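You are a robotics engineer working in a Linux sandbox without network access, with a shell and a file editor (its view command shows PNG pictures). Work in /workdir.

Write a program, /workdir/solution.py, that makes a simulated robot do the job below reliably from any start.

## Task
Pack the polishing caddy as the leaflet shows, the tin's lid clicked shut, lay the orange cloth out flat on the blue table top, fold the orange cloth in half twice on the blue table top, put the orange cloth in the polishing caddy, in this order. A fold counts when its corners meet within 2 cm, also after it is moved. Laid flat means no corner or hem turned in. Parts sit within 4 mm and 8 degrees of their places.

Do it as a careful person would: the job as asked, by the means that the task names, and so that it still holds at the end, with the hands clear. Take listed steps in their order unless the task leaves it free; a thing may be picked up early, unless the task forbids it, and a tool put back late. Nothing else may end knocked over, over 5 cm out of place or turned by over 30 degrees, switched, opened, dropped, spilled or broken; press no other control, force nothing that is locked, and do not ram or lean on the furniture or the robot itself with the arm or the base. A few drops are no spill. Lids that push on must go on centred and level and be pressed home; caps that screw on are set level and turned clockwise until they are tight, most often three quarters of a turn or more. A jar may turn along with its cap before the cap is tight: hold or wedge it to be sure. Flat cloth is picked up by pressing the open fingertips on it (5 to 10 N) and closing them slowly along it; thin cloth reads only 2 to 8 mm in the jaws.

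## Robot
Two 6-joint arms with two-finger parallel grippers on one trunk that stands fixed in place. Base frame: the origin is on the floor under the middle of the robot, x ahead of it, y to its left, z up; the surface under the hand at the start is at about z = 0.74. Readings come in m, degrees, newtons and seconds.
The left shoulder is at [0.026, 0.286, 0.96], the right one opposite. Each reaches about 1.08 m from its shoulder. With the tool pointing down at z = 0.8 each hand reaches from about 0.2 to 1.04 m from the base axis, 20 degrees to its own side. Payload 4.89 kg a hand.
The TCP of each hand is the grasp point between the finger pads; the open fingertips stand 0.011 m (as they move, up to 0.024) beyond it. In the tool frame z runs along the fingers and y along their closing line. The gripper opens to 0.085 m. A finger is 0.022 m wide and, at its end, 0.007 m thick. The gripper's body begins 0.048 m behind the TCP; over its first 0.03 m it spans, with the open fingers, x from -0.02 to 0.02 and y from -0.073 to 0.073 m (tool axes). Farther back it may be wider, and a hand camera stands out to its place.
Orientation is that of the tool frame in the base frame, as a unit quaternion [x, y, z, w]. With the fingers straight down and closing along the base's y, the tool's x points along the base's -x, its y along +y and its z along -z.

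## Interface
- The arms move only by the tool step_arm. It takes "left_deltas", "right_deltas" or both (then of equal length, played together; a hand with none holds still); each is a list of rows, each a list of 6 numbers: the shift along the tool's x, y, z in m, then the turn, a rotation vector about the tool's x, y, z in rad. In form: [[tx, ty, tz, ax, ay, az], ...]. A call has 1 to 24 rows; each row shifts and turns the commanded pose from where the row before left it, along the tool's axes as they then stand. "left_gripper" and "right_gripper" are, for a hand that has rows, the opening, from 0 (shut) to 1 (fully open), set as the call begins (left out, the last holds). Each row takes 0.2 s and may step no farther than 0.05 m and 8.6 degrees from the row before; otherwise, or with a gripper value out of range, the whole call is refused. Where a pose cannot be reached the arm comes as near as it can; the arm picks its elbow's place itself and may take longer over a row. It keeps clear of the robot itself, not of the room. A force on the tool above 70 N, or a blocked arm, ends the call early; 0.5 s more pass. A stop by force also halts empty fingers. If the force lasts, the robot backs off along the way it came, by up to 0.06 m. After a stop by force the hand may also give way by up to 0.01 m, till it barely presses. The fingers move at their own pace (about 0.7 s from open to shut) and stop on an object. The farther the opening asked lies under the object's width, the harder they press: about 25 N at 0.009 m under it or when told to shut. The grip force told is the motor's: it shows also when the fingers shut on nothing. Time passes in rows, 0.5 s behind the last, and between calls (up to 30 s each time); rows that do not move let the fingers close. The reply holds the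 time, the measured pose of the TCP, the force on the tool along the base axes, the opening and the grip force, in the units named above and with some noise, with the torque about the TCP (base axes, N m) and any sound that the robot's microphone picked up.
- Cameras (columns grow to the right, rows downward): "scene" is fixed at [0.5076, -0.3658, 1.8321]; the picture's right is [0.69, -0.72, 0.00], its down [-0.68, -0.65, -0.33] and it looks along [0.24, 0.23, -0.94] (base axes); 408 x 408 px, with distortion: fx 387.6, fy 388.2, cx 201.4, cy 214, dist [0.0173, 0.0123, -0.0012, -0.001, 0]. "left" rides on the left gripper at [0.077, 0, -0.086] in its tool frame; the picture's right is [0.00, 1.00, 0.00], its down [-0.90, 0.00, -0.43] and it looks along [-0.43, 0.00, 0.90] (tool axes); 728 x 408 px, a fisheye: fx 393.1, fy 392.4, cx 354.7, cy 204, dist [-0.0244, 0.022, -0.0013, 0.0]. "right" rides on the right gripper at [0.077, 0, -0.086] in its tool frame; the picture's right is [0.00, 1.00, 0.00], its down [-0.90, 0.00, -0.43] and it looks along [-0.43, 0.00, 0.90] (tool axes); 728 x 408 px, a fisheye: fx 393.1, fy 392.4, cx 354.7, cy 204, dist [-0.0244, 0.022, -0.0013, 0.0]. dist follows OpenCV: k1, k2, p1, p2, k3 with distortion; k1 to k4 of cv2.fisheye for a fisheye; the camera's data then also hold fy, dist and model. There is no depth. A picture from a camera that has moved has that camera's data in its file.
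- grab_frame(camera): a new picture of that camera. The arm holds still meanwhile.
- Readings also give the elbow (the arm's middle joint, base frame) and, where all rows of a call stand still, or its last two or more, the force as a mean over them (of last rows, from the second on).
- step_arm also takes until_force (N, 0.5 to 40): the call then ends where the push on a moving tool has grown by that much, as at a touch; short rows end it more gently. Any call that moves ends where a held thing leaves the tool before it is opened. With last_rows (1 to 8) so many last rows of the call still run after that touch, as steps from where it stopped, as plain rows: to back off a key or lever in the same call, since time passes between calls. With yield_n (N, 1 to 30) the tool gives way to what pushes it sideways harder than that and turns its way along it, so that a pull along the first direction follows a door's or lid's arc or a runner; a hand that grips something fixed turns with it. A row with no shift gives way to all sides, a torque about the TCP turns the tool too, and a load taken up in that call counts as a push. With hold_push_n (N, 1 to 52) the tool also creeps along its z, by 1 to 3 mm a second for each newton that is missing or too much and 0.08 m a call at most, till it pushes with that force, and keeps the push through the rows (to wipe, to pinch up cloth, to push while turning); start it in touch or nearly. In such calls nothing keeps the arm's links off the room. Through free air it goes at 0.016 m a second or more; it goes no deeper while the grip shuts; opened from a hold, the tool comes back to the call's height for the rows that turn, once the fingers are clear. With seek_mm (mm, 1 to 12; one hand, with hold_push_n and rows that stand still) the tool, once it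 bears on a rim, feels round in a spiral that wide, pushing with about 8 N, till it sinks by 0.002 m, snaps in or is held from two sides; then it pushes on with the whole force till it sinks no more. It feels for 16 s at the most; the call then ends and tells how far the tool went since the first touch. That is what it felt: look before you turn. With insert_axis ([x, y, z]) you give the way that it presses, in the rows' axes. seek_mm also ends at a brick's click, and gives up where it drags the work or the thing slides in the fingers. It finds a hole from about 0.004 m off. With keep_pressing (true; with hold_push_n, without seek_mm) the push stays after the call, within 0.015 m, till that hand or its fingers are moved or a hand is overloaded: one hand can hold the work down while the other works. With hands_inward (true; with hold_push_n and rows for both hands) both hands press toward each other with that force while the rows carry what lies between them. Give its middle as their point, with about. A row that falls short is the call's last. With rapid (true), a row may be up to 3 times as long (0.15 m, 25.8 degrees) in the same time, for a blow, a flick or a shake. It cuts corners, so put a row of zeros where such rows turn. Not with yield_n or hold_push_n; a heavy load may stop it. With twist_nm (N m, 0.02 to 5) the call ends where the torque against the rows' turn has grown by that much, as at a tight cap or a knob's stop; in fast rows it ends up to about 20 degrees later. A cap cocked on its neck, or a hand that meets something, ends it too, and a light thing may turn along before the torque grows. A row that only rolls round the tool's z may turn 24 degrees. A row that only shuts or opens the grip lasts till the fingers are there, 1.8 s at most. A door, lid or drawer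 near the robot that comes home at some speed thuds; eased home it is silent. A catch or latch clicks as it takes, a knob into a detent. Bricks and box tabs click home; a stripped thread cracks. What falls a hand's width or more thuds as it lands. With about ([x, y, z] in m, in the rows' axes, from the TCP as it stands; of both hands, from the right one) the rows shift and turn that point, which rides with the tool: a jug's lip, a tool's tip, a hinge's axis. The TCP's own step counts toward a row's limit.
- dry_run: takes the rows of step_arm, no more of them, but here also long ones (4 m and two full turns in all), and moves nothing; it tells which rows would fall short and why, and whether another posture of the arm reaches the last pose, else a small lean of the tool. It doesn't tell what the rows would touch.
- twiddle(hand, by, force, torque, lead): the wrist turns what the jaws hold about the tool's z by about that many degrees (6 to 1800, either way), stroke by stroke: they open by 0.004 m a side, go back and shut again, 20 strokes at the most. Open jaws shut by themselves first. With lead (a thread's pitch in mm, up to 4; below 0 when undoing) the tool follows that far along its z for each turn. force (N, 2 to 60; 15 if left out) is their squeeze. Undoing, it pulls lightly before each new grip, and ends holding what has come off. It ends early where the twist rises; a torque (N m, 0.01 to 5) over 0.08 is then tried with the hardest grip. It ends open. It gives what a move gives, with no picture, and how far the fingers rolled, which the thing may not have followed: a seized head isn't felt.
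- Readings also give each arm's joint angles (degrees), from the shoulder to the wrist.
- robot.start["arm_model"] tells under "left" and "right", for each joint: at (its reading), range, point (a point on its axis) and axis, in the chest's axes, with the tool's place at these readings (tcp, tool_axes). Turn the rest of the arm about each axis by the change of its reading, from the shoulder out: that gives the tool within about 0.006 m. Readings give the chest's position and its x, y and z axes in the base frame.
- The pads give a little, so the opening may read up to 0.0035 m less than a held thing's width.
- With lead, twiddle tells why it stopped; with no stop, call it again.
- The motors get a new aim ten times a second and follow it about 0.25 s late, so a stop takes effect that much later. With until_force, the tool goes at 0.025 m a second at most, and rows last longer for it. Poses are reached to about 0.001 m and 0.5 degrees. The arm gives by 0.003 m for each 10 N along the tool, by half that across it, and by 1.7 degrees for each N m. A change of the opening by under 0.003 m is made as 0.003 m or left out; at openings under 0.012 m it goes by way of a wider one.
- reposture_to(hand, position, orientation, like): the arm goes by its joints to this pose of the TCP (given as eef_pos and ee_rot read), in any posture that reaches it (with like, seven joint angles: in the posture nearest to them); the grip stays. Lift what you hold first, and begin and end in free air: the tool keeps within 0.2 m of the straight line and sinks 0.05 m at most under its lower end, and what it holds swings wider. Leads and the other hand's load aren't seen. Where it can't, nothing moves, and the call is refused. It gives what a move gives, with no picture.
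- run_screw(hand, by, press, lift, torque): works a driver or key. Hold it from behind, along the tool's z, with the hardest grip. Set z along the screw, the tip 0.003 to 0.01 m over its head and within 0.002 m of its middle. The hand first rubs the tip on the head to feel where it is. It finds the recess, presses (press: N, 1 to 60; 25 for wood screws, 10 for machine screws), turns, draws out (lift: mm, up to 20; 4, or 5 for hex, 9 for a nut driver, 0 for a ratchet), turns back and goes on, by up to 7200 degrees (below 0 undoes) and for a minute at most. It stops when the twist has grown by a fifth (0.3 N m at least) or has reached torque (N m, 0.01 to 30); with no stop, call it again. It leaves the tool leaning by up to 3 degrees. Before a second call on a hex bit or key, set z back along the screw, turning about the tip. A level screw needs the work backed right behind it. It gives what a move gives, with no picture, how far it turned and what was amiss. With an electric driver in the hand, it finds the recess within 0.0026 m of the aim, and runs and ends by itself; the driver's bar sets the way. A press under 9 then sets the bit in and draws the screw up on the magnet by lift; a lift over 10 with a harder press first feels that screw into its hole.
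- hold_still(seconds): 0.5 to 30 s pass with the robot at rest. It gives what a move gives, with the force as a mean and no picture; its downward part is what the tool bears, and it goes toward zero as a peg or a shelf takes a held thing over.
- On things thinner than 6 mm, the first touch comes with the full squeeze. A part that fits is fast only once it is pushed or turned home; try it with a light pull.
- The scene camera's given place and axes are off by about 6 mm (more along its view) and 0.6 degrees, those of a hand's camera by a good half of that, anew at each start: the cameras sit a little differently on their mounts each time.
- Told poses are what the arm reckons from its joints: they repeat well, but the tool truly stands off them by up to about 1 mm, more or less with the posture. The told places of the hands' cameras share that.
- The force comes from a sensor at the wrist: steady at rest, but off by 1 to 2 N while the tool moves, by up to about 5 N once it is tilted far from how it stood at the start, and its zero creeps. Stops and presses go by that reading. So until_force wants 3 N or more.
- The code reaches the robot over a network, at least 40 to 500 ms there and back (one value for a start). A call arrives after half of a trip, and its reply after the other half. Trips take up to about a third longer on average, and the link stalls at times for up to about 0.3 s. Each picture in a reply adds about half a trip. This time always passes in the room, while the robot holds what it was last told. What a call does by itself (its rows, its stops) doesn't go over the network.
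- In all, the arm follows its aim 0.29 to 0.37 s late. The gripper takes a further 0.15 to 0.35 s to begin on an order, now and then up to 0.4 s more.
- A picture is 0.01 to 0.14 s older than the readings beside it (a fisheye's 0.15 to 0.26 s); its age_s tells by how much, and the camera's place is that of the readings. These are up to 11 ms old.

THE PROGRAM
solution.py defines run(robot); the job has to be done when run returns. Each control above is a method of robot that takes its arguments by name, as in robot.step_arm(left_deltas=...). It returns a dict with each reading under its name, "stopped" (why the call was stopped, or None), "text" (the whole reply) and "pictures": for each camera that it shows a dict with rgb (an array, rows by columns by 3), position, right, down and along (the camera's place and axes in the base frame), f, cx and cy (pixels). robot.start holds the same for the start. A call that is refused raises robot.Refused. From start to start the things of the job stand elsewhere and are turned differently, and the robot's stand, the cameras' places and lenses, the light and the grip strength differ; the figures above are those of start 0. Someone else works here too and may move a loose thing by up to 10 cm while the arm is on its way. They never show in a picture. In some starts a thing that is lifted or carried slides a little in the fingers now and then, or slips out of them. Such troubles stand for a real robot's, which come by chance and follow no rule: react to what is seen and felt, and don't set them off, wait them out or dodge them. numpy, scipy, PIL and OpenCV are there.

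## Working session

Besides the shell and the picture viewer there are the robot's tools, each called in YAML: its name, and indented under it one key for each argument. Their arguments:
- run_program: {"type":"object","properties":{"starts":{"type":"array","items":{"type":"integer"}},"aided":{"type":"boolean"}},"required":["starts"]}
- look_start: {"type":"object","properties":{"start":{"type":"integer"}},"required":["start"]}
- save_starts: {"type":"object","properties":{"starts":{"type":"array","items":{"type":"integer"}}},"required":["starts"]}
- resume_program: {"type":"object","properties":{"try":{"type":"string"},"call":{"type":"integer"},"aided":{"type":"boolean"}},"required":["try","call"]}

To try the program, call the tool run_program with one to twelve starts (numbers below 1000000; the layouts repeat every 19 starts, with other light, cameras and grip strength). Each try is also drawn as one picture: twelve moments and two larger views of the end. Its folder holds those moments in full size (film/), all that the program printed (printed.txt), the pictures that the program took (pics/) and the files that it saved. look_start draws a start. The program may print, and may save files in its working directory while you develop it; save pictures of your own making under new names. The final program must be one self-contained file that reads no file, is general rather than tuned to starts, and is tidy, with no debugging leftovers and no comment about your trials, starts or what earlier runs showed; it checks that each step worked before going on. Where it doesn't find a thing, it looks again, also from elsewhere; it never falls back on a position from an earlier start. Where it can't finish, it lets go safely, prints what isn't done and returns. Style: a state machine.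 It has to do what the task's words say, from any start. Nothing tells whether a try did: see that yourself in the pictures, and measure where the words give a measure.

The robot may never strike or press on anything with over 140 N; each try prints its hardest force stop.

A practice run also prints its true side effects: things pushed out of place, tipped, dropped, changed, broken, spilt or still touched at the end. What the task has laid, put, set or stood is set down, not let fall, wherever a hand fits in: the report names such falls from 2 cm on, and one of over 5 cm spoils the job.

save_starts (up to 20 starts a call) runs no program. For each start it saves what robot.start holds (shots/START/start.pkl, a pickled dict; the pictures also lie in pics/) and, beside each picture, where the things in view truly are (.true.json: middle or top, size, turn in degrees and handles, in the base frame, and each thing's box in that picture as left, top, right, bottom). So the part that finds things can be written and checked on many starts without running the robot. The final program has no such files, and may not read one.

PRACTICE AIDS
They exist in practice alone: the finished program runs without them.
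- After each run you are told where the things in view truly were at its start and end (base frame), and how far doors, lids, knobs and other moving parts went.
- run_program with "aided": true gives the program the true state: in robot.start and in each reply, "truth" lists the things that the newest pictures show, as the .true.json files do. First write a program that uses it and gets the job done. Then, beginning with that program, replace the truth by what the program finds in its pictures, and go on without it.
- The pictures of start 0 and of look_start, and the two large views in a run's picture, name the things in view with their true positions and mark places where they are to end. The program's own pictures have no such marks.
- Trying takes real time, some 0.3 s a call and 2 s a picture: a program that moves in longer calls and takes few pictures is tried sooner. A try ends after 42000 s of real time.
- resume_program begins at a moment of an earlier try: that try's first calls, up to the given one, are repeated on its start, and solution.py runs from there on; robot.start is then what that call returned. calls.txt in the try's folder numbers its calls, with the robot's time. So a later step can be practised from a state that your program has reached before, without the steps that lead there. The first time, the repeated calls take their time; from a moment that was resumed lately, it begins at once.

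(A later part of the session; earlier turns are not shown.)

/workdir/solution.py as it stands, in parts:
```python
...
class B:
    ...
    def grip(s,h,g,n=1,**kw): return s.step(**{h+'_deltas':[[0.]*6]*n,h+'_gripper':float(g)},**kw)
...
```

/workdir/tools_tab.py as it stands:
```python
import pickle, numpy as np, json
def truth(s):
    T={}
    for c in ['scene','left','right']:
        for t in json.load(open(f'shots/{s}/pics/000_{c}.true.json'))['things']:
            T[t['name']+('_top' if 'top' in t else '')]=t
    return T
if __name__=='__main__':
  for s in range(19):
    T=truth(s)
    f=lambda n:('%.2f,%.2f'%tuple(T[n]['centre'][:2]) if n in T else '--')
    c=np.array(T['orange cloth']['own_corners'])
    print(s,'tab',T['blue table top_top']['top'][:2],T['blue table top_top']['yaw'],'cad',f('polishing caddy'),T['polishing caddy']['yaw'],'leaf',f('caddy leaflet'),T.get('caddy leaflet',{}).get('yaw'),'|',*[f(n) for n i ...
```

View /workdir/tmp/m.png

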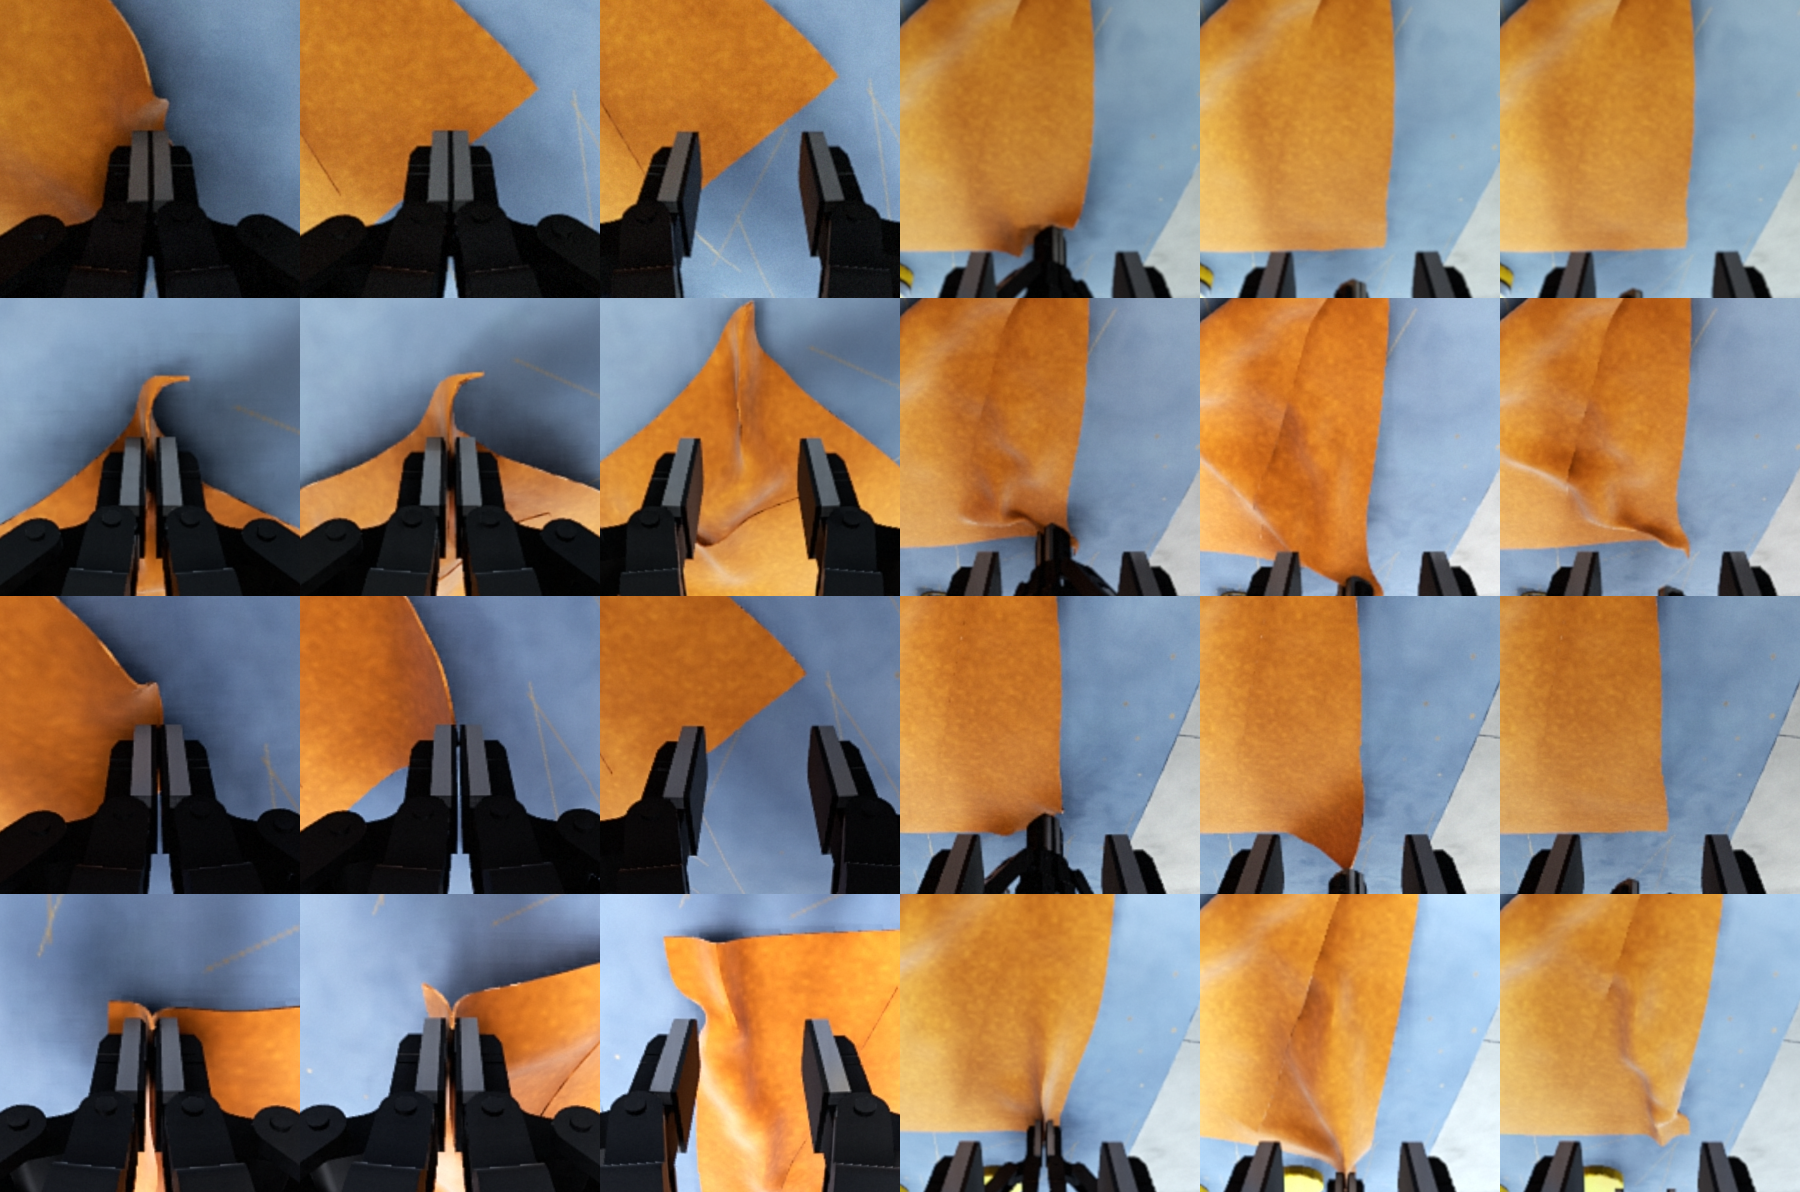

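save_starts:
  starts: [35,54,73,92,111,130,149,168,187,206,225]

```text
shots/35: start.pkl, pics/000_scene.true.json, pics/000_right.true.json, pics/000_left.true.json
shots/54: start.pkl, pics/000_scene.true.json, pics/000_right.true.json, pics/000_left.true.json
shots/73: start.pkl, pics/000_scene.true.json, pics/000_right.true.json, pics/000_left.true.json
shots/92: start.pkl, pics/000_scene.true.json, pics/000_right.true.json, pics/000_left.true.json
shots/111: start.pkl, pics/000_scene.true.json, pics/000_right.true.json, pics/000_left.true.json
shots/130: start.pkl, pics/000_scene.true.json, pics/000_right.true.json, pics/000_left.true.json
shots/149: start.pkl, pics/000_scene.true.json, pics/000_right.true.json, pics/000_left.true.json
shots/168: start.pkl, pics/000_scene.true.json, pics/000_right.true.json, pics/000_left.true.json
shots/187: start.pkl, pics/000_scene.true.json, pics/000_right.true.json, pics/000_left.true.json
shots/206: start.pkl, pics/000_scene.true.json, pics/000_right.true.json, pics/000_left.true.json
shots/225: start.pkl, pics/000_scene.true.json, pics/000_right.true.json, pics/000_left.true.json
```

```bash
cd /workdir; cat > dev/lib1.py <<'E'
import numpy as np, pickle, time
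from scipy.spatial.transform import Rotation as Rot
DOWN=np.array([[-1.,0,0],[0,1,0],[0,0,-1]]); Z=np.array([0,0,1.]); TAB=0.74
_f=open('log.txt','w')
def log(*a):
    print(*[np.round(x,4).tolist() if isinstance(x,np.ndarray) else (round(x,4) if isinstance(x,float) else x) for x in a],file=_f,flush=True)
def Rz(d): return Rot.from_euler('z',d,degrees=True).as_matrix()
def lean(tilt,tdir):
    a=np.radians(tdir); return Rot.from_rotvec(np.array([np.sin(a),-np.cos(a),0])*np.radians(tilt)).as_matrix()
def ori(yaw=0,tilt=0,tdir=0): return lean(tilt,tdir)@Rz(yaw)@DOWN
def unit(v): v=np.array(v,float); return v/np.linalg.norm(v)
def flat(v): return np.array([v[0],v[1],0.])
def at(v,z): return np.array([v[0],v[1],z],float)
def hdg(v): return np.degrees(np.arctan2(v[1],v[0]))
def wrap(a,m=360): return (a+m/2)%m-m/2
def tipext(w):
    s=-0.094+w/2/0.057
    return 0.0245-0.057*(0.9956-np.sqrt(1-s*s))
def things(r):
    return {x['name']+('_top' if 'top' in x else ''):x for x in (r.get('truth') or [])}
class B:
    def __init__(s,robot):
        s.r=robot; s.last=robot.start; s.n=0
        s.cmd={h:s.pose(h) for h in('left','right')}
    def pose(s,h):
        return np.array(s.last[h+'_eef_pos']),Rot.from_quat(s.last[h+'_ee_rot']).as_matrix()
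    def F(s,h): return np.array(s.last[h+'_ft_force'])
    def w(s,h): return s.last[h+'_width']
    def rows(s,p,R,poses):
        out=[]
        for q,Q in poses:
            out.append([*map(float,R.T@(q-p)),*map(float,Rot.from_matrix(R.T@Q).as_rotvec())]); p,R=q,Q
        return out
    def play(s,paths,grip=None,**kw):
        n=len(next(iter(paths.values())))
        for i in range(0,n,24):
            a={h+'_deltas':s.rows(*s.cmd[h],P[i:i+24]) for h,P in paths.items()}
            if grip is not None:
                for h in paths: a[h+'_gripper']=float(np.clip((grip[h] if isinstance(grip,dict) else grip)/0.085,0,1))
            s.last=s.r.step_arm(**a,**kw)
            for h,P in paths.items():
                s.cmd[h]=P[i:i+24][-1]
                p,R=s.pose(h)
                if s.last['stopped'] or 'hold_push_n' in kw:
                    q=s.cmd[h][0]; z=R[:,2]; give=max(0,-s.F(h)@z)*0.0003
                    s.cmd[h]=(p+z*give,R) if s.last['stopped'] else (q+z*((p-q)@z+give),s.cmd[h][1])
                elif np.linalg.norm(p-s.cmd[h][0])>0.006: log('OFF',h,p,s.cmd[h][0],s.notes())
            if s.last['stopped']: log('STOP',s.last['stopped'][:110]); break
        return s.last
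    def notes(s): return [l[:200] for l in s.last['text'].split('\n') if not l.startswith(('left_','right_','clock','chest')) and 'joints allow' not in l]
    def lines(s,tg,step=0.04,ang=8,start=None):
        start=start or s.cmd; n=1
        tg={h:(np.array(p,float),start[h][1] if R is None else R) for h,(p,R) in tg.items()}
        for h,(p,R) in tg.items():
            p0,R0=start[h]
            n=max(n,int(np.ceil(np.linalg.norm(p-p0)/step)),int(np.ceil(np.degrees(Rot.from_matrix(R0.T@R).magnitude())/ang)))
        out={}
        for h,(p,R) in tg.items():
            p0,R0=start[h]; rv=Rot.from_matrix(R0.T@R).as_rotvec()
            out[h]=[(p0+(p-p0)*k/n,R0@Rot.from_rotvec(rv*k/n).as_matrix()) for k in range(1,n+1)]
        return out
    def via(s,tgs,step=0.04,ang=8,**kw):
        paths={h:[] for h in tgs[0]}; st=s.cmd
        for tg in tgs:
            L=s.lines(tg,step,ang,st); st={h:L[h][-1] for h in L}
            for h in L: paths[h]+=L[h]
        return s.play(paths,**kw)
    def move(s,tg,**kw): return s.via([tg],**kw)
    def go(s,h,p,R=None,**kw): return s.move({h:(p,R)},**kw)
    def stay(s,hs,n=1,**kw): return s.play({h:[s.cmd[h]]*n for h in hs},**kw)
    def st(s,hs,tag=''):
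        L=s.last
        for h in hs: log(tag,'t',L['clock'],h[0],L[h+'_eef_pos'],'F',L[h+'_ft_force'],'w',L[h+'_width'],'gf',L[h+'_finger_force'],*s.notes())
    def pic(s,cam,tag=''):
        r=s.r.grab_frame(camera=cam)
        from PIL import Image
        Image.fromarray(r['pictures'][cam]['rgb']).save(f'p{s.n:02d}_{tag}_{cam[0]}.png')
        d=dict(r['pictures'][cam]); d['truth']=things(r); d['reading']={k:v for k,v in s.last.items() if k not in('pictures','truth','text')}
        pickle.dump(d,open(f'p{s.n:02d}_{tag}_{cam[0]}.pkl','wb')); s.n+=1
        return r
    def cl(s,tag='',cam=None):
        r=s.pic(cam,tag) if cam else s.last
        c=things(r).get('orange cloth')
        if c: log(tag,'own',c['own_corners'],'open',c['lies_open'],'top',c['top_z'],{k:v for k,v in c.items() if k not in('own_corners','lies_open','top_z','name','box','corners','centre')})
        return np.array(c['own_corners']) if c else None
def watch(target,az,dist=0.22,el=35):
    R=ori(az,(90-el)-25.5,az)
    al=np.array([np.cos(np.radians(az))*np.cos(np.radians(el)),np.sin(np.radians(az))*np.cos(np.radians(el)),-np.sin(np.radians(el))])
    return np.array(target)-al*dist-R@[0.077,0,-0.086],R
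LR=('left','right')
E
cat > dev/e3.py <<'E'
def yaw_for(cd,near): return near+wrap(hdg(cd)-90-near,180)
def pinch(b,sites,w,steps,force=7,mode='hold'):
    """sites: h->(centre,R)"""
    hs=list(sites)
    b.via([{h:(at(p,0.85),R) for h,(p,R) in sites.items()},{h:(at(p,TAB+tipext(w)+0.008),R) for h,(p,R) in sites.items()}],grip=w)
    b.stay(hs,3,hold_push_n=force); b.st(hs,'press')
    prev=w
    for g in steps:
        if mode=='hold': b.stay(hs,1,grip=g,hold_push_n=force)
        else:
            b.play({h:[(b.cmd[h][0]+Z*(tipext(g)-tipext(prev)),b.cmd[h][1])] for h in hs},grip=g); prev=g
        b.st(hs,'close')
    b.stay(hs,2); b.st(hs,'shut')
def site(kind,c,e,n,near):
    # c corner, e along the held edge (inward), n into the cloth
    dg=unit(e+n)
    if kind[0]=='diag': cd=dg; p=c+dg*(kind[2]-kind[1]/2)
    if kind[0]=='perp': cd=n; p=c+n*(kind[2]-kind[1]/2)+e*kind[3]
    if kind[0]=='side': cd=e; p=c+e*(kind[2]-kind[1]/2)+n*kind[3]
    if kind[0]=='across': cd=unit(e-n); p=c+dg*kind[2]
    return p,ori(yaw_for(cd,near))
VAR=[(('diag',.04,.03),(.03,.02,.01,0),'hold'),
(('diag',.04,.03),(.03,.02,.01,0),'pos'),
(('diag',.055,.045),(.045,.035,.025,.014,0),'pos'),
(('diag',.04,.03),(.034,.028,.022,.016,.008,0),'pos'),
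(('perp',.03,.022,.015),(.022,.013,0),'pos'),
(('perp',.04,.032,.015),(.03,.02,.012,0),'pos'),
(('side',.04,.032,.012),(.03,.02,.012,0),'pos'),
(('side',.03,.022,.012),(.022,.013,0),'pos'),
(('across',.04,.012),(.03,.02,.012,0),'pos'),
(('across',.04,.022),(.03,.02,.012,0),'pos'),
(('side',.03,.04,.008),(.022,.013,0),'pos'),
(('perp',.04,.032,.015),(0,),'pos'),
]
def run(robot):
    b=B(robot); k=KEYS[round(float(robot.start['pictures']['scene']['position'].sum()),4)]
    kind,steps,mode=VAR[k]; log(k,VAR[k]); w=kind[1]
    T=things(robot.start); C=np.array(T['orange cloth']['own_corners'])
    front=T['blue table top_top']['top'][0]-0.39
    A,D=C[0],C[3]; u=unit(flat(D-A)); v=unit(flat(C[1]-A))
    S={'right':site(kind,A,u,v,-80),'left':site(kind,D,-u,v,-40)}
    pinch(b,S,w,steps,mode=mode); b.cl('shut')
    P={h:b.cmd[h] for h in LR}; mid=(P['left'][0]+P['right'][0])/2
    b.move({h:(P[h][0]+Z*0.05,None) for h in LR},step=0.015); b.st(LR,'lift'); b.cl('lift','left'); b.pic('right','lift')
    turn=90-hdg(u); y0=0.02; z0=TAB+0.027
    def pose(c,a): return {h:(c+Rz(a)@flat(P[h][0]-mid),Rz(a)@P[h][1]) for h in LR}
    hang=np.array([front+0.32,y0,z0+0.33]); c0=mid+Z*0.05
    c1=at(mid+v*0.08,z0+0.30)
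    b.via([pose(c1,0)]+[pose(c1+(hang-c1)*t,turn*t) for t in np.linspace(0,1,13)[1:]],step=0.03); b.st(LR,'hang'); b.cl('hang','scene')
    end=np.array([front+0.05,y0,z0+0.004])
    b.via([pose(hang+[-0.04,0,-0.07],turn),pose(end+[0.05,0,0.04],turn),pose(end,turn)],step=0.025); b.st(LR,'laid'); b.cl('laid','left')
    b.stay(LR,1,grip=0.035)
    b.move({h:(b.cmd[h][0]+Z*0.08,None) for h in LR})
    b.move({'left':([front+0.2,y0+0.15,0.98],ori(0)),'right':([front+0.2,y0-0.15,0.98],ori(0))})
    C=b.cl('flat','left')
    if np.linalg.norm(C[1]-C[2])<0.27 or np.linalg.norm(C[0]-C[2])<0.39: return
    e=unit(flat(C[2]-C[1])); n=unit(flat(C[0]-C[1]+C[3]-C[2]))
    S={'right':site(kind,C[1],e,n,0),'left':site(kind,C[2],-e,n,0)}
    pinch(b,S,w,steps,mode=mode); b.cl('shut2')
    P={h:b.cmd[h] for h in LR}; tg={'right':C[0],'left':C[3]}; cn={'right':C[1],'left':C[2]}
    way=[]
    for t in np.linspace(0,1,17)[1:]:
        s=(1-np.cos(np.pi*t))/2; R=lean(40*s,hdg(-n))
        W={}
        for h in LR:
            tip0=at(P[h][0],TAB+0.002); off=tip0-cn[h]; tip1=at(tg[h]+e*(off@e),TAB+0.012)
            tip=tip0+(tip1-tip0)*s+Z*0.10*np.sin(np.pi*t)
            W[h]=(tip-R@P[h][1][:,2]*0.0245,R@P[h][1])
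        way.append(W)
    b.via(way,step=0.03); b.st(LR,'over'); b.cl('over','left'); b.pic('right','over')
    b.stay(LR,1,grip=0.03)
    b.move({h:(b.cmd[h][0]-b.cmd[h][1][:,2]*0.06,None) for h in LR})
    b.move({'left':([front+0.15,y0+0.1,0.92],ori(0)),'right':([front+0.2,y0-0.25,0.98],ori(0))})
    C=b.cl('fold','left'); log('gap',np.linalg.norm(C[0]-C[1]),np.linalg.norm(C[2]-C[3]))
E
cat > mk.py <<'E'
import sys,pickle
S=[16,35,54,73,92,111,130,149,168,187,206,225]
K={round(float(pickle.load(open(f'shots/{s}/start.pkl','rb'))['pictures']['scene']['position'].sum()),4):i for i,s in enumerate(S)}
assert len(K)==12
open('solution.py','w').write(''.join(open(f).read() for f in sys.argv[1:])+f'\nKEYS={K}\n')
E
sleep 20; python3 mk.py dev/lib1.py dev/e3.py; tail -1 solution.py; python3 -c "
import pickle
for s in [16,35,54]:
    d=pickle.load(open(f'shots/{s}/start.pkl','rb')); print(d['left_eef_pos'],d['pictures']['scene']['position'],d['pictures']['scene']['f'],d['pictures']['left']['f'],d['pictures']['left']['dist'])
"; python3 -c "
from tools_tab import *
for s in (16,35,54): print(truth(s)['orange cloth']['own_corners'],truth(s)['polishing caddy']['centre'])"
```

```text
KEYS={3.4631: 0, 3.0048: 1, 3.2061: 2, 2.8799: 3, 2.8982: 4, 2.9008: 5, 2.8604: 6, 3.7598: 7, 2.8585: 8, 2.9144: 9, 2.9874: 10, 3.0726: 11}
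[0.6682, 0.2539, 1.059] [0.2088 0.9585 2.2958] 561.7 393.1 [-0.0244  0.022  -0.0013  0.    ]
[0.601, 0.2008, 0.9935] [0.6827 0.6984 1.6237] 386.4 393.1 [-0.0244  0.022  -0.0013  0.    ]
[0.5345, 0.17, 1.0024] [0.4287 0.8857 1.8917] 556.8 393.1 [-0.0244  0.022  -0.0013  0.    ]
[[0.52, 0.133, 0.741], [0.546, -0.173, 0.747], [0.639, 0.113, 0.742], [0.827, 0.153, 0.741]] [0.789, -0.351, 0.755]
[[0.52, 0.133, 0.741], [0.546, -0.173, 0.747], [0.639, 0.113, 0.742], [0.827, 0.153, 0.741]] [0.789, -0.351, 0.755]
[[0.52, 0.133, 0.741], [0.546, -0.174, 0.747], [0.639, 0.113, 0.742], [0.828, 0.153, 0.741]] [0.788, -0.352, 0.755]
```

run_program:
  starts: [16,35,54,73,92,111,130,149,168,187,206,225]
  aided: true

```text
start 16: the program ran to its end; ended at 69 s after 32 calls; force stops 0; side effects: none; picture: runs/006_start16/film.png
truly, at the start (base frame, m): polishing caddy middle [0.789, -0.351, 0.755], turned 21.0 degrees; wax tin middle [0.74, 0.288, 0.757], turned -71.0 degrees; polish bottle middle [0.84, 0.263, 0.788], turned -67.0 degrees; tire shine bottle middle [0.956, 0.225, 0.783], turned 150.0 degrees; glass cleaner bottle middle [0.62, 0.373, 0.778], turned 99.0 degrees; wax tin lid middle [0.595, 0.231, 0.746], turned -145.0 degrees; orange cloth middle [0.658, 0.021, 0.743], its own corners [[0.52, 0.133, 0.741], [0.546, -0.173, 0.747], [0.639, 0.113, 0.742], [0.827, 0.153, 0.741]], 64% lying open; blue table top top [0.86, -0.02, 0.74], turned -90.0 degrees; polishing caddy top [0.801, -0.383, 0.744], turned 21.0 degrees
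truly, at the end (base frame, m): polishing caddy middle [0.789, -0.351, 0.755], turned 21.0 degrees; wax tin middle [0.74, 0.288, 0.757], turned -71.0 degrees; polish bottle middle [0.84, 0.263, 0.788], turned -67.0 degrees; tire shine bottle middle [0.956, 0.225, 0.783], turned 150.0 degrees; glass cleaner bottle middle [0.62, 0.373, 0.778], turned 99.0 degrees; wax tin lid middle [0.595, 0.231, 0.746], turned -145.0 degrees; orange cloth middle [0.549, 0.022, 0.744], its own corners [[0.477, -0.133, 0.741], [0.513, -0.133, 0.747], [0.546, 0.16, 0.75], [0.491, 0.178, 0.741]], 45% lying open; blue table top top [0.86, -0.02, 0.74], turned -90.0 degrees; polishing caddy top [0.801, -0.383, 0.744], turned 21.0 degrees

start 35: the program ran to its end; ended at 70 s after 32 calls; force stops 0; side effects: none; picture: runs/006_start35/film.png
truly, at the start (base frame, m): polishing caddy middle [0.789, -0.351, 0.755], turned 21.0 degrees; wax tin middle [0.74, 0.288, 0.757], turned -71.0 degrees; polish bottle middle [0.84, 0.263, 0.788], turned -67.0 degrees; tire shine bottle middle [0.956, 0.225, 0.783], turned 150.0 degrees; glass cleaner bottle middle [0.62, 0.373, 0.778], turned 99.0 degrees; wax tin lid middle [0.595, 0.231, 0.746], turned -145.0 degrees; orange cloth middle [0.658, 0.021, 0.743], its own corners [[0.52, 0.133, 0.741], [0.546, -0.173, 0.747], [0.639, 0.113, 0.742], [0.827, 0.153, 0.741]], 64% lying open; blue table top top [0.86, -0.02, 0.74], turned -90.0 degrees; polishing caddy top [0.801, -0.383, 0.744], turned 21.0 degrees
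truly, at the end (base frame, m): polishing caddy middle [0.789, -0.351, 0.755], turned 21.0 degrees; wax tin middle [0.74, 0.288, 0.757], turned -71.0 degrees; polish bottle middle [0.84, 0.263, 0.788], turned -67.0 degrees; tire shine bottle middle [0.956, 0.225, 0.783], turned 150.0 degrees; glass cleaner bottle middle [0.62, 0.373, 0.778], turned 99.0 degrees; wax tin lid middle [0.595, 0.231, 0.746], turned -145.0 degrees; orange cloth middle [0.544, 0.029, 0.744], its own corners [[0.47, -0.128, 0.741], [0.501, -0.124, 0.746], [0.537, 0.171, 0.745], [0.487, 0.179, 0.741]], 45% lying open; blue table top top [0.86, -0.02, 0.74], turned -90.0 degrees; polishing caddy top [0.801, -0.383, 0.744], turned 21.0 degrees

start 54: the program ran to its end; ended at 72 s after 34 calls; force stops 0; side effects: none; picture: runs/006_start54/film.png
truly, at the start (base frame, m): polishing caddy middle [0.788, -0.352, 0.755], turned 21.0 degrees; wax tin middle [0.74, 0.288, 0.757], turned -71.0 degrees; polish bottle middle [0.84, 0.262, 0.788], turned -67.0 degrees; tire shine bottle middle [0.957, 0.225, 0.783], turned 150.0 degrees; glass cleaner bottle middle [0.621, 0.373, 0.778], turned 99.0 degrees; wax tin lid middle [0.595, 0.231, 0.746], turned -145.0 degrees; orange cloth middle [0.658, 0.02, 0.743], its own corners [[0.52, 0.133, 0.741], [0.546, -0.174, 0.747], [0.639, 0.113, 0.742], [0.828, 0.153, 0.741]], 64% lying open; blue table top top [0.86, -0.02, 0.74], turned -90.0 degrees; polishing caddy top [0.801, -0.383, 0.744], turned 21.0 degrees
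truly, at the end (base frame, m): polishing caddy middle [0.788, -0.352, 0.755], turned 21.0 degrees; wax tin middle [0.74, 0.288, 0.757], turned -71.0 degrees; polish bottle middle [0.84, 0.262, 0.788], turned -67.0 degrees; tire shine bottle middle [0.957, 0.225, 0.783], turned 150.0 degrees; glass cleaner bottle middle [0.621, 0.373, 0.778], turned 99.0 degrees; wax tin lid middle [0.595, 0.231, 0.746], turned -145.0 degrees; orange cloth middle [0.535, 0.035, 0.744], its own corners [[0.476, -0.118, 0.741], [0.511, -0.115, 0.744], [0.493, 0.183, 0.761], [0.503, 0.183, 0.741]], 45% lying open; blue table top top [0.86, -0.02, 0.74], turned -90.0 degrees; polishing caddy top [0.801, -0.383, 0.744], turned 21.0 degrees

start 73: the program ran to its end; ended at 36 s after 20 calls; force stops 0; side effects: none; picture: runs/006_start73/film.png
truly, at the start (base frame, m): polishing caddy middle [0.788, -0.352, 0.755], turned 21.0 degrees; wax tin middle [0.74, 0.288, 0.757], turned -71.0 degrees; polish bottle middle [0.84, 0.262, 0.788], turned -67.0 degrees; tire shine bottle middle [0.957, 0.225, 0.783], turned 150.0 degrees; glass cleaner bottle middle [0.621, 0.373, 0.778], turned 99.0 degrees; wax tin lid middle [0.595, 0.231, 0.746], turned -145.0 degrees; orange cloth middle [0.658, 0.02, 0.743], its own corners [[0.52, 0.133, 0.741], [0.546, -0.174, 0.747], [0.639, 0.113, 0.742], [0.828, 0.153, 0.741]], 64% lying open; blue table top top [0.86, -0.02, 0.74], turned -90.0 degrees; polishing caddy top [0.801, -0.383, 0.744], turned 21.0 degrees
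truly, at the end (base frame, m): polishing caddy middle [0.788, -0.352, 0.755], turned 21.0 degrees; wax tin middle [0.74, 0.288, 0.757], turned -71.0 degrees; polish bottle middle [0.84, 0.262, 0.788], turned -67.0 degrees; tire shine bottle middle [0.957, 0.225, 0.783], turned 150.0 degrees; glass cleaner bottle middle [0.621, 0.373, 0.778], turned 99.0 degrees; wax tin lid middle [0.595, 0.231, 0.746], turned -145.0 degrees; orange cloth middle [0.677, 0.139, 0.753], its own corners [[0.704, 0.195, 0.741], [0.763, 0.003, 0.746], [0.697, 0.231, 0.741], [0.512, 0.169, 0.741]], 44% lying open; blue table top top [0.86, -0.02, 0.74], turned -90.0 degrees; polishing caddy top [0.801, -0.383, 0.744], turned 21.0 degrees

start 92: the program ran to its end; ended at 33 s after 17 calls; force stops 0; side effects: none; picture: runs/006_start92/film.png
truly, at the start (base frame, m): polishing caddy middle [0.789, -0.351, 0.755], turned 21.0 degrees; wax tin middle [0.74, 0.288, 0.757], turned -71.0 degrees; polish bottle middle [0.84, 0.263, 0.788], turned -67.0 degrees; tire shine bottle middle [0.956, 0.225, 0.783], turned 150.0 degrees; glass cleaner bottle middle [0.62, 0.373, 0.778], turned 99.0 degrees; wax tin lid middle [0.595, 0.231, 0.746], turned -145.0 degrees; orange cloth middle [0.658, 0.021, 0.743], its own corners [[0.52, 0.133, 0.741], [0.546, -0.173, 0.747], [0.639, 0.113, 0.742], [0.827, 0.153, 0.741]], 64% lying open; blue table top top [0.86, -0.02, 0.74], turned -90.0 degrees; polishing caddy top [0.801, -0.383, 0.744], turned 21.0 degrees
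truly, at the end (base frame, m): polishing caddy middle [0.789, -0.351, 0.755], turned 21.0 degrees; wax tin middle [0.74, 0.288, 0.757], turned -71.0 degrees; polish bottle middle [0.84, 0.263, 0.788], turned -67.0 degrees; tire shine bottle middle [0.956, 0.225, 0.783], turned 150.0 degrees; glass cleaner bottle middle [0.62, 0.373, 0.778], turned 99.0 degrees; wax tin lid middle [0.595, 0.231, 0.746], turned -145.0 degrees; orange cloth middle [0.658, 0.022, 0.743], its own corners [[0.52, 0.138, 0.741], [0.547, -0.172, 0.747], [0.64, 0.114, 0.742], [0.827, 0.159, 0.741]], 64% lying open; blue table top top [0.86, -0.02, 0.74], turned -90.0 degrees; polishing caddy top [0.801, -0.383, 0.744], turned 21.0 degrees

start 111: the program ran to its end; ended at 68 s after 32 calls; force stops 0; side effects: none; picture: runs/006_start111/film.png
truly, at the start (base frame, m): polishing caddy middle [0.789, -0.351, 0.755], turned 21.0 degrees; wax tin middle [0.74, 0.288, 0.757], turned -71.0 degrees; polish bottle middle [0.84, 0.263, 0.788], turned -67.0 degrees; tire shine bottle middle [0.956, 0.225, 0.783], turned 150.0 degrees; glass cleaner bottle middle [0.62, 0.373, 0.778], turned 99.0 degrees; wax tin lid middle [0.595, 0.231, 0.746], turned -145.0 degrees; orange cloth middle [0.658, 0.021, 0.743], its own corners [[0.52, 0.133, 0.741], [0.546, -0.173, 0.747], [0.639, 0.113, 0.742], [0.827, 0.153, 0.741]], 64% lying open; blue table top top [0.86, -0.02, 0.74], turned -90.0 degrees; polishing caddy top [0.801, -0.383, 0.744], turned 21.0 degrees
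truly, at the end (base frame, m): polishing caddy middle [0.789, -0.351, 0.755], turned 21.0 degrees; wax tin middle [0.74, 0.288, 0.757], turned -71.0 degrees; polish bottle middle [0.84, 0.263, 0.788], turned -67.0 degrees; tire shine bottle middle [0.956, 0.225, 0.783], turned 150.0 degrees; glass cleaner bottle middle [0.62, 0.373, 0.778], turned 99.0 degrees; wax tin lid middle [0.595, 0.231, 0.746], turned -145.0 degrees; orange cloth middle [0.555, 0.02, 0.747], its own corners [[0.493, -0.14, 0.741], [0.48, -0.138, 0.759], [0.479, 0.174, 0.755], [0.49, 0.17, 0.741]], 51% lying open; blue table top top [0.86, -0.02, 0.74], turned -90.0 degrees; polishing caddy top [0.801, -0.383, 0.744], turned 21.0 degrees

start 130: the program ran to its end; ended at 71 s after 32 calls; force stops 0; side effects: none; picture: runs/006_start130/film.png
truly, at the start (base frame, m): polishing caddy middle [0.788, -0.352, 0.755], turned 21.0 degrees; wax tin middle [0.74, 0.288, 0.757], turned -71.0 degrees; polish bottle middle [0.84, 0.262, 0.788], turned -67.0 degrees; tire shine bottle middle [0.957, 0.225, 0.783], turned 150.0 degrees; glass cleaner bottle middle [0.621, 0.373, 0.778], turned 99.0 degrees; wax tin lid middle [0.595, 0.231, 0.746], turned -145.0 degrees; orange cloth middle [0.658, 0.02, 0.743], its own corners [[0.52, 0.133, 0.741], [0.546, -0.174, 0.747], [0.639, 0.113, 0.742], [0.828, 0.153, 0.741]], 64% lying open; blue table top top [0.86, -0.02, 0.74], turned -90.0 degrees; polishing caddy top [0.801, -0.383, 0.744], turned 21.0 degrees
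truly, at the end (base frame, m): polishing caddy middle [0.788, -0.352, 0.755], turned 21.0 degrees; wax tin middle [0.74, 0.288, 0.757], turned -71.0 degrees; polish bottle middle [0.84, 0.262, 0.788], turned -67.0 degrees; tire shine bottle middle [0.957, 0.225, 0.783], turned 150.0 degrees; glass cleaner bottle middle [0.621, 0.373, 0.778], turned 99.0 degrees; wax tin lid middle [0.595, 0.231, 0.746], turned -145.0 degrees; orange cloth middle [0.575, 0.067, 0.745], its own corners [[0.497, -0.114, 0.741], [0.75, 0.052, 0.741], [0.499, 0.204, 0.755], [0.47, 0.196, 0.741]], 59% lying open; blue table top top [0.86, -0.02, 0.74], turned -90.0 degrees; polishing caddy top [0.801, -0.383, 0.744], turned 21.0 degrees

start 149: the program ran to its end; ended at 31 s after 17 calls; force stops 0; side effects: none; picture: runs/006_start149/film.png
truly, at the start (base frame, m): polishing caddy middle [0.788, -0.352, 0.755], turned 21.0 degrees; wax tin middle [0.74, 0.288, 0.757], turned -71.0 degrees; polish bottle middle [0.84, 0.262, 0.788], turned -67.0 degrees; tire shine bottle middle [0.957, 0.225, 0.783], turned 150.0 degrees; glass cleaner bottle middle [0.621, 0.373, 0.778], turned 99.0 degrees; wax tin lid middle [0.595, 0.231, 0.746], turned -145.0 degrees; orange cloth middle [0.658, 0.02, 0.743], its own corners [[0.52, 0.133, 0.741], [0.546, -0.174, 0.747], [0.639, 0.113, 0.742], [0.828, 0.153, 0.741]], 64% lying open; blue table top top [0.86, -0.02, 0.74], turned -90.0 degrees; polishing caddy top [0.801, -0.383, 0.744], turned 21.0 degrees
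truly, at the end (base frame, m): polishing caddy middle [0.788, -0.352, 0.755], turned 21.0 degrees; wax tin middle [0.74, 0.288, 0.757], turned -71.0 degrees; polish bottle middle [0.84, 0.262, 0.788], turned -67.0 degrees; tire shine bottle middle [0.957, 0.225, 0.783], turned 150.0 degrees; glass cleaner bottle middle [0.621, 0.373, 0.778], turned 99.0 degrees; wax tin lid middle [0.595, 0.231, 0.746], turned -145.0 degrees; orange cloth middle [0.662, 0.022, 0.743], its own corners [[0.519, 0.136, 0.741], [0.549, -0.172, 0.747], [0.645, 0.114, 0.742], [0.834, 0.152, 0.741]], 64% lying open; blue table top top [0.86, -0.02, 0.74], turned -90.0 degrees; polishing caddy top [0.801, -0.383, 0.744], turned 21.0 degrees

start 168: the program ran to its end; ended at 42 s after 18 calls; force stops 0; side effects: none; picture: runs/006_start168/film.png
truly, at the start (base frame, m): polishing caddy middle [0.788, -0.352, 0.755], turned 21.0 degrees; wax tin middle [0.74, 0.288, 0.757], turned -71.0 degrees; polish bottle middle [0.84, 0.262, 0.788], turned -67.0 degrees; tire shine bottle middle [0.957, 0.225, 0.783], turned 150.0 degrees; glass cleaner bottle middle [0.621, 0.373, 0.778], turned 99.0 degrees; wax tin lid middle [0.595, 0.231, 0.746], turned -145.0 degrees; orange cloth middle [0.658, 0.02, 0.743], its own corners [[0.52, 0.133, 0.741], [0.546, -0.174, 0.747], [0.639, 0.113, 0.742], [0.828, 0.153, 0.741]], 64% lying open; blue table top top [0.86, -0.02, 0.74], turned -90.0 degrees; polishing caddy top [0.801, -0.383, 0.744], turned 21.0 degrees
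truly, at the end (base frame, m): polishing caddy middle [0.788, -0.352, 0.755], turned 21.0 degrees; wax tin middle [0.74, 0.288, 0.757], turned -71.0 degrees; polish bottle middle [0.84, 0.262, 0.788], turned -67.0 degrees; tire shine bottle middle [0.957, 0.225, 0.783], turned 150.0 degrees; glass cleaner bottle middle [0.621, 0.373, 0.778], turned 99.0 degrees; wax tin lid middle [0.595, 0.231, 0.746], turned -145.0 degrees; orange cloth middle [0.697, -0.112, 0.756], its own corners [[0.507, -0.129, 0.744], [0.75, -0.165, 0.741], [0.688, -0.071, 0.769], [0.65, -0.116, 0.741]], 25% lying open; blue table top top [0.86, -0.02, 0.74], turned -90.0 degrees; polishing caddy top [0.801, -0.383, 0.744], turned 21.0 degrees

start 187: the program ran to its end; ended at 42 s after 18 calls; force stops 0; side effects: none; picture: runs/006_start187/film.png
truly, at the start (base frame, m): polishing caddy middle [0.788, -0.352, 0.755], turned 21.0 degrees; wax tin middle [0.74, 0.288, 0.757], turned -71.0 degrees; polish bottle middle [0.84, 0.262, 0.788], turned -67.0 degrees; tire shine bottle middle [0.957, 0.225, 0.783], turned 150.0 degrees; glass cleaner bottle middle [0.621, 0.373, 0.778], turned 99.0 degrees; wax tin lid middle [0.595, 0.231, 0.746], turned -145.0 degrees; orange cloth middle [0.658, 0.02, 0.743], its own corners [[0.52, 0.133, 0.741], [0.546, -0.174, 0.747], [0.639, 0.113, 0.742], [0.828, 0.153, 0.741]], 64% lying open; blue table top top [0.86, -0.02, 0.74], turned -90.0 degrees; polishing caddy top [0.801, -0.383, 0.744], turned 21.0 degrees
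truly, at the end (base frame, m): polishing caddy middle [0.788, -0.352, 0.755], turned 21.0 degrees; wax tin middle [0.74, 0.288, 0.757], turned -71.0 degrees; polish bottle middle [0.84, 0.262, 0.788], turned -67.0 degrees; tire shine bottle middle [0.957, 0.225, 0.783], turned 150.0 degrees; glass cleaner bottle middle [0.621, 0.373, 0.778], turned 99.0 degrees; wax tin lid middle [0.595, 0.231, 0.746], turned -145.0 degrees; orange cloth middle [0.695, -0.108, 0.754], its own corners [[0.499, -0.129, 0.748], [0.778, -0.169, 0.748], [0.681, -0.043, 0.741], [0.703, -0.042, 0.743]], 23% lying open; blue table top top [0.86, -0.02, 0.74], turned -90.0 degrees; polishing caddy top [0.801, -0.383, 0.744], turned 21.0 degrees

start 206: the program ran to its end; ended at 35 s after 17 calls; force stops 0; side effects: none; picture: runs/006_start206/film.png
truly, at the start (base frame, m): polishing caddy middle [0.789, -0.351, 0.755], turned 21.0 degrees; wax tin middle [0.74, 0.288, 0.757], turned -71.0 degrees; polish bottle middle [0.84, 0.263, 0.788], turned -67.0 degrees; tire shine bottle middle [0.956, 0.225, 0.783], turned 150.0 degrees; glass cleaner bottle middle [0.62, 0.373, 0.778], turned 99.0 degrees; wax tin lid middle [0.595, 0.231, 0.746], turned -145.0 degrees; orange cloth middle [0.658, 0.021, 0.743], its own corners [[0.52, 0.133, 0.741], [0.546, -0.173, 0.747], [0.639, 0.113, 0.742], [0.827, 0.153, 0.741]], 64% lying open; blue table top top [0.86, -0.02, 0.74], turned -90.0 degrees; polishing caddy top [0.801, -0.383, 0.744], turned 21.0 degrees
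truly, at the end (base frame, m): polishing caddy middle [0.789, -0.351, 0.755], turned 21.0 degrees; wax tin middle [0.74, 0.288, 0.757], turned -71.0 degrees; polish bottle middle [0.84, 0.263, 0.788], turned -67.0 degrees; tire shine bottle middle [0.956, 0.225, 0.783], turned 150.0 degrees; glass cleaner bottle middle [0.62, 0.373, 0.778], turned 99.0 degrees; wax tin lid middle [0.595, 0.231, 0.746], turned -145.0 degrees; orange cloth middle [0.659, 0.022, 0.743], its own corners [[0.521, 0.137, 0.741], [0.548, -0.172, 0.747], [0.642, 0.114, 0.742], [0.828, 0.152, 0.741]], 64% lying open; blue table top top [0.86, -0.02, 0.74], turned -90.0 degrees; polishing caddy top [0.801, -0.383, 0.744], turned 21.0 degrees

start 225: the program ran to its end; ended at 43 s after 26 calls; force stops 0; side effects: none; picture: runs/006_start225/film.png
truly, at the start (base frame, m): polishing caddy middle [0.788, -0.352, 0.755], turned 21.0 degrees; wax tin middle [0.74, 0.288, 0.757], turned -71.0 degrees; polish bottle middle [0.84, 0.262, 0.788], turned -67.0 degrees; tire shine bottle middle [0.957, 0.225, 0.783], turned 150.0 degrees; glass cleaner bottle middle [0.621, 0.373, 0.778], turned 99.0 degrees; wax tin lid middle [0.595, 0.231, 0.746], turned -145.0 degrees; orange cloth middle [0.658, 0.02, 0.743], its own corners [[0.52, 0.133, 0.741], [0.546, -0.174, 0.747], [0.639, 0.113, 0.742], [0.828, 0.153, 0.741]], 64% lying open; blue table top top [0.86, -0.02, 0.74], turned -90.0 degrees; polishing caddy top [0.801, -0.383, 0.744], turned 21.0 degrees
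truly, at the end (base frame, m): polishing caddy middle [0.788, -0.352, 0.755], turned 21.0 degrees; wax tin middle [0.74, 0.288, 0.757], turned -71.0 degrees; polish bottle middle [0.84, 0.262, 0.788], turned -67.0 degrees; tire shine bottle middle [0.957, 0.225, 0.783], turned 150.0 degrees; glass cleaner bottle middle [0.621, 0.373, 0.778], turned 99.0 degrees; wax tin lid middle [0.595, 0.231, 0.746], turned -145.0 degrees; orange cloth middle [0.55, 0.02, 0.745], its own corners [[0.487, -0.139, 0.741], [0.473, -0.137, 0.76], [0.472, 0.176, 0.754], [0.491, 0.171, 0.741]], 52% lying open; blue table top top [0.86, -0.02, 0.74], turned -90.0 degrees; polishing caddy top [0.801, -0.383, 0.744], turned 21.0 degrees
```

```bash
cd /workdir; for s in 16 35 54 73 92 111 130 149 168 187 206 225; do f=$(ls -d runs/*_start$s | tail -1)/log.txt; head -1 $f; grep -E '^(lift t|hang t|over t)' $f | sed -E 's/^(\w+) t [0-9.]+ (.) .* w ([0-9.]+) gf ([0-9.]+).*/\1 \2 \3/' | tr '\n' ';'; echo; grep -E '^(flat own|fold own|gap|STOP|OFF)' $f | cut -c1-170; done
```

```text
0 (('diag', 0.04, 0.03), (0.03, 0.02, 0.01, 0), 'hold')
lift l 0.0024;lift r 0.002;hang l 0.0024;hang r 0.002;over l 0.002;over r 0.002;
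flat own [[0.498, -0.141, 0.741], [0.779, -0.135, 0.741], [0.784, 0.182, 0.741], [0.5, 0.171, 0.741]] open 0.92 top 0.764 {}
fold own [[0.477, -0.133, 0.741], [0.513, -0.133, 0.747], [0.546, 0.16, 0.75], [0.491, 0.178, 0.741]] open 0.45 top 0.758 {}
gap 0.0365 0.0586
1 (('diag', 0.04, 0.03), (0.03, 0.02, 0.01, 0), 'pos')
lift l 0.0021;lift r 0.0023;hang l 0.0021;hang r 0.0016;over l 0.0021;over r 0.0021;
flat own [[0.486, -0.132, 0.76], [0.781, -0.124, 0.741], [0.779, 0.19, 0.741], [0.499, 0.172, 0.741]] open 0.93 top 0.767 {}
fold own [[0.47, -0.128, 0.741], [0.501, -0.124, 0.746], [0.537, 0.171, 0.745], [0.487, 0.179, 0.741]] open 0.45 top 0.758 {}
gap 0.0317 0.0508
2 (('diag', 0.055, 0.045), (0.045, 0.035, 0.025, 0.014, 0), 'pos')
lift l 0.0028;lift r 0.0048;hang l 0.0028;hang r 0.002;over l 0.002;over r 0.0024;
flat own [[0.486, -0.129, 0.756], [0.783, -0.108, 0.741], [0.801, 0.183, 0.753], [0.504, 0.17, 0.741]] open 0.89 top 0.762 {}
fold own [[0.476, -0.118, 0.741], [0.511, -0.115, 0.744], [0.493, 0.183, 0.761], [0.503, 0.183, 0.741]] open 0.45 top 0.761 {}
gap 0.0353 0.0224
3 (('diag', 0.04, 0.03), (0.034, 0.028, 0.022, 0.016, 0.008, 0), 'pos')
lift l 0.002;lift r 0.0;hang l 0.002;hang r 0.0;
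flat own [[0.704, 0.195, 0.741], [0.763, 0.003, 0.746], [0.697, 0.231, 0.741], [0.512, 0.169, 0.741]] open 0.44 top 0.791 {}
4 (('perp', 0.03, 0.022, 0.015), (0.022, 0.013, 0), 'pos')
lift l 0.0;lift r 0.0;hang l 0.0;hang r 0.0;
flat own [[0.52, 0.138, 0.741], [0.547, -0.172, 0.747], [0.64, 0.114, 0.742], [0.827, 0.159, 0.741]] open 0.64 top 0.763 {}
5 (('perp', 0.04, 0.032, 0.015), (0.03, 0.02, 0.012, 0), 'pos')
lift l 0.0029;lift r 0.0029;hang l 0.0029;hang r 0.0029;over l 0.0023;over r 0.0029;
flat own [[0.499, -0.139, 0.741], [0.776, -0.138, 0.741], [0.775, 0.176, 0.741], [0.501, 0.171, 0.742]] open 0.87 top 0.77 {}
fold own [[0.493, -0.14, 0.741], [0.48, -0.138, 0.759], [0.479, 0.174, 0.755], [0.49, 0.17, 0.741]] open 0.51 top 0.759 {}
gap 0.0223 0.0182
6 (('side', 0.04, 0.032, 0.012), (0.03, 0.02, 0.012, 0), 'pos')
lift l 0.0028;lift r 0.0016;hang l 0.0028;hang r 0.0016;over l 0.0028;over r 0.0;
flat own [[0.475, -0.102, 0.741], [0.783, -0.122, 0.741], [0.787, 0.196, 0.741], [0.506, 0.184, 0.741]] open 0.92 top 0.767 {}
fold own [[0.497, -0.114, 0.741], [0.75, 0.052, 0.741], [0.499, 0.204, 0.755], [0.47, 0.196, 0.741]] open 0.59 top 0.775 {}
gap 0.3026 0.0332
7 (('side', 0.03, 0.022, 0.012), (0.022, 0.013, 0), 'pos')
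lift l 0.0;lift r 0.0;hang l 0.0;hang r 0.0;
flat own [[0.519, 0.136, 0.741], [0.549, -0.172, 0.747], [0.645, 0.114, 0.742], [0.834, 0.152, 0.741]] open 0.64 top 0.763 {}
8 (('across', 0.04, 0.012), (0.03, 0.02, 0.012, 0), 'pos')
lift l 0.0;lift r 0.0025;hang l 0.0;hang r 0.0025;
flat own [[0.507, -0.129, 0.744], [0.75, -0.165, 0.741], [0.688, -0.071, 0.769], [0.65, -0.116, 0.741]] open 0.25 top 0.785 {}
9 (('across', 0.04, 0.022), (0.03, 0.02, 0.012, 0), 'pos')
lift l 0.0013;lift r 0.0029;hang l 0.0;hang r 0.0029;
STOP stopped in row 18 (left hand): the held thing left the tool; the commanded pose is now the measured one
flat own [[0.499, -0.129, 0.748], [0.778, -0.169, 0.748], [0.681, -0.043, 0.741], [0.703, -0.042, 0.743]] open 0.23 top 0.79 {}
10 (('side', 0.03, 0.04, 0.008), (0.022, 0.013, 0), 'pos')
lift l 0.0;lift r 0.0;hang l 0.0;hang r 0.0;
STOP stopped in row 3 (left hand): the held thing left the tool; the commanded pose is now the measured one
flat own [[0.521, 0.137, 0.741], [0.548, -0.172, 0.747], [0.642, 0.114, 0.742], [0.828, 0.152, 0.741]] open 0.64 top 0.763 {}
11 (('perp', 0.04, 0.032, 0.015), (0,), 'pos')
lift l 0.0024;lift r 0.0024;hang l 0.0024;hang r 0.0024;over l 0.0024;over r 0.0024;
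flat own [[0.493, -0.139, 0.741], [0.78, -0.137, 0.741], [0.77, 0.177, 0.741], [0.501, 0.172, 0.742]] open 0.89 top 0.764 {}
fold own [[0.487, -0.139, 0.741], [0.473, -0.137, 0.76], [0.472, 0.176, 0.754], [0.491, 0.171, 0.741]] open 0.52 top 0.763 {}
gap 0.0237 0.0236
```

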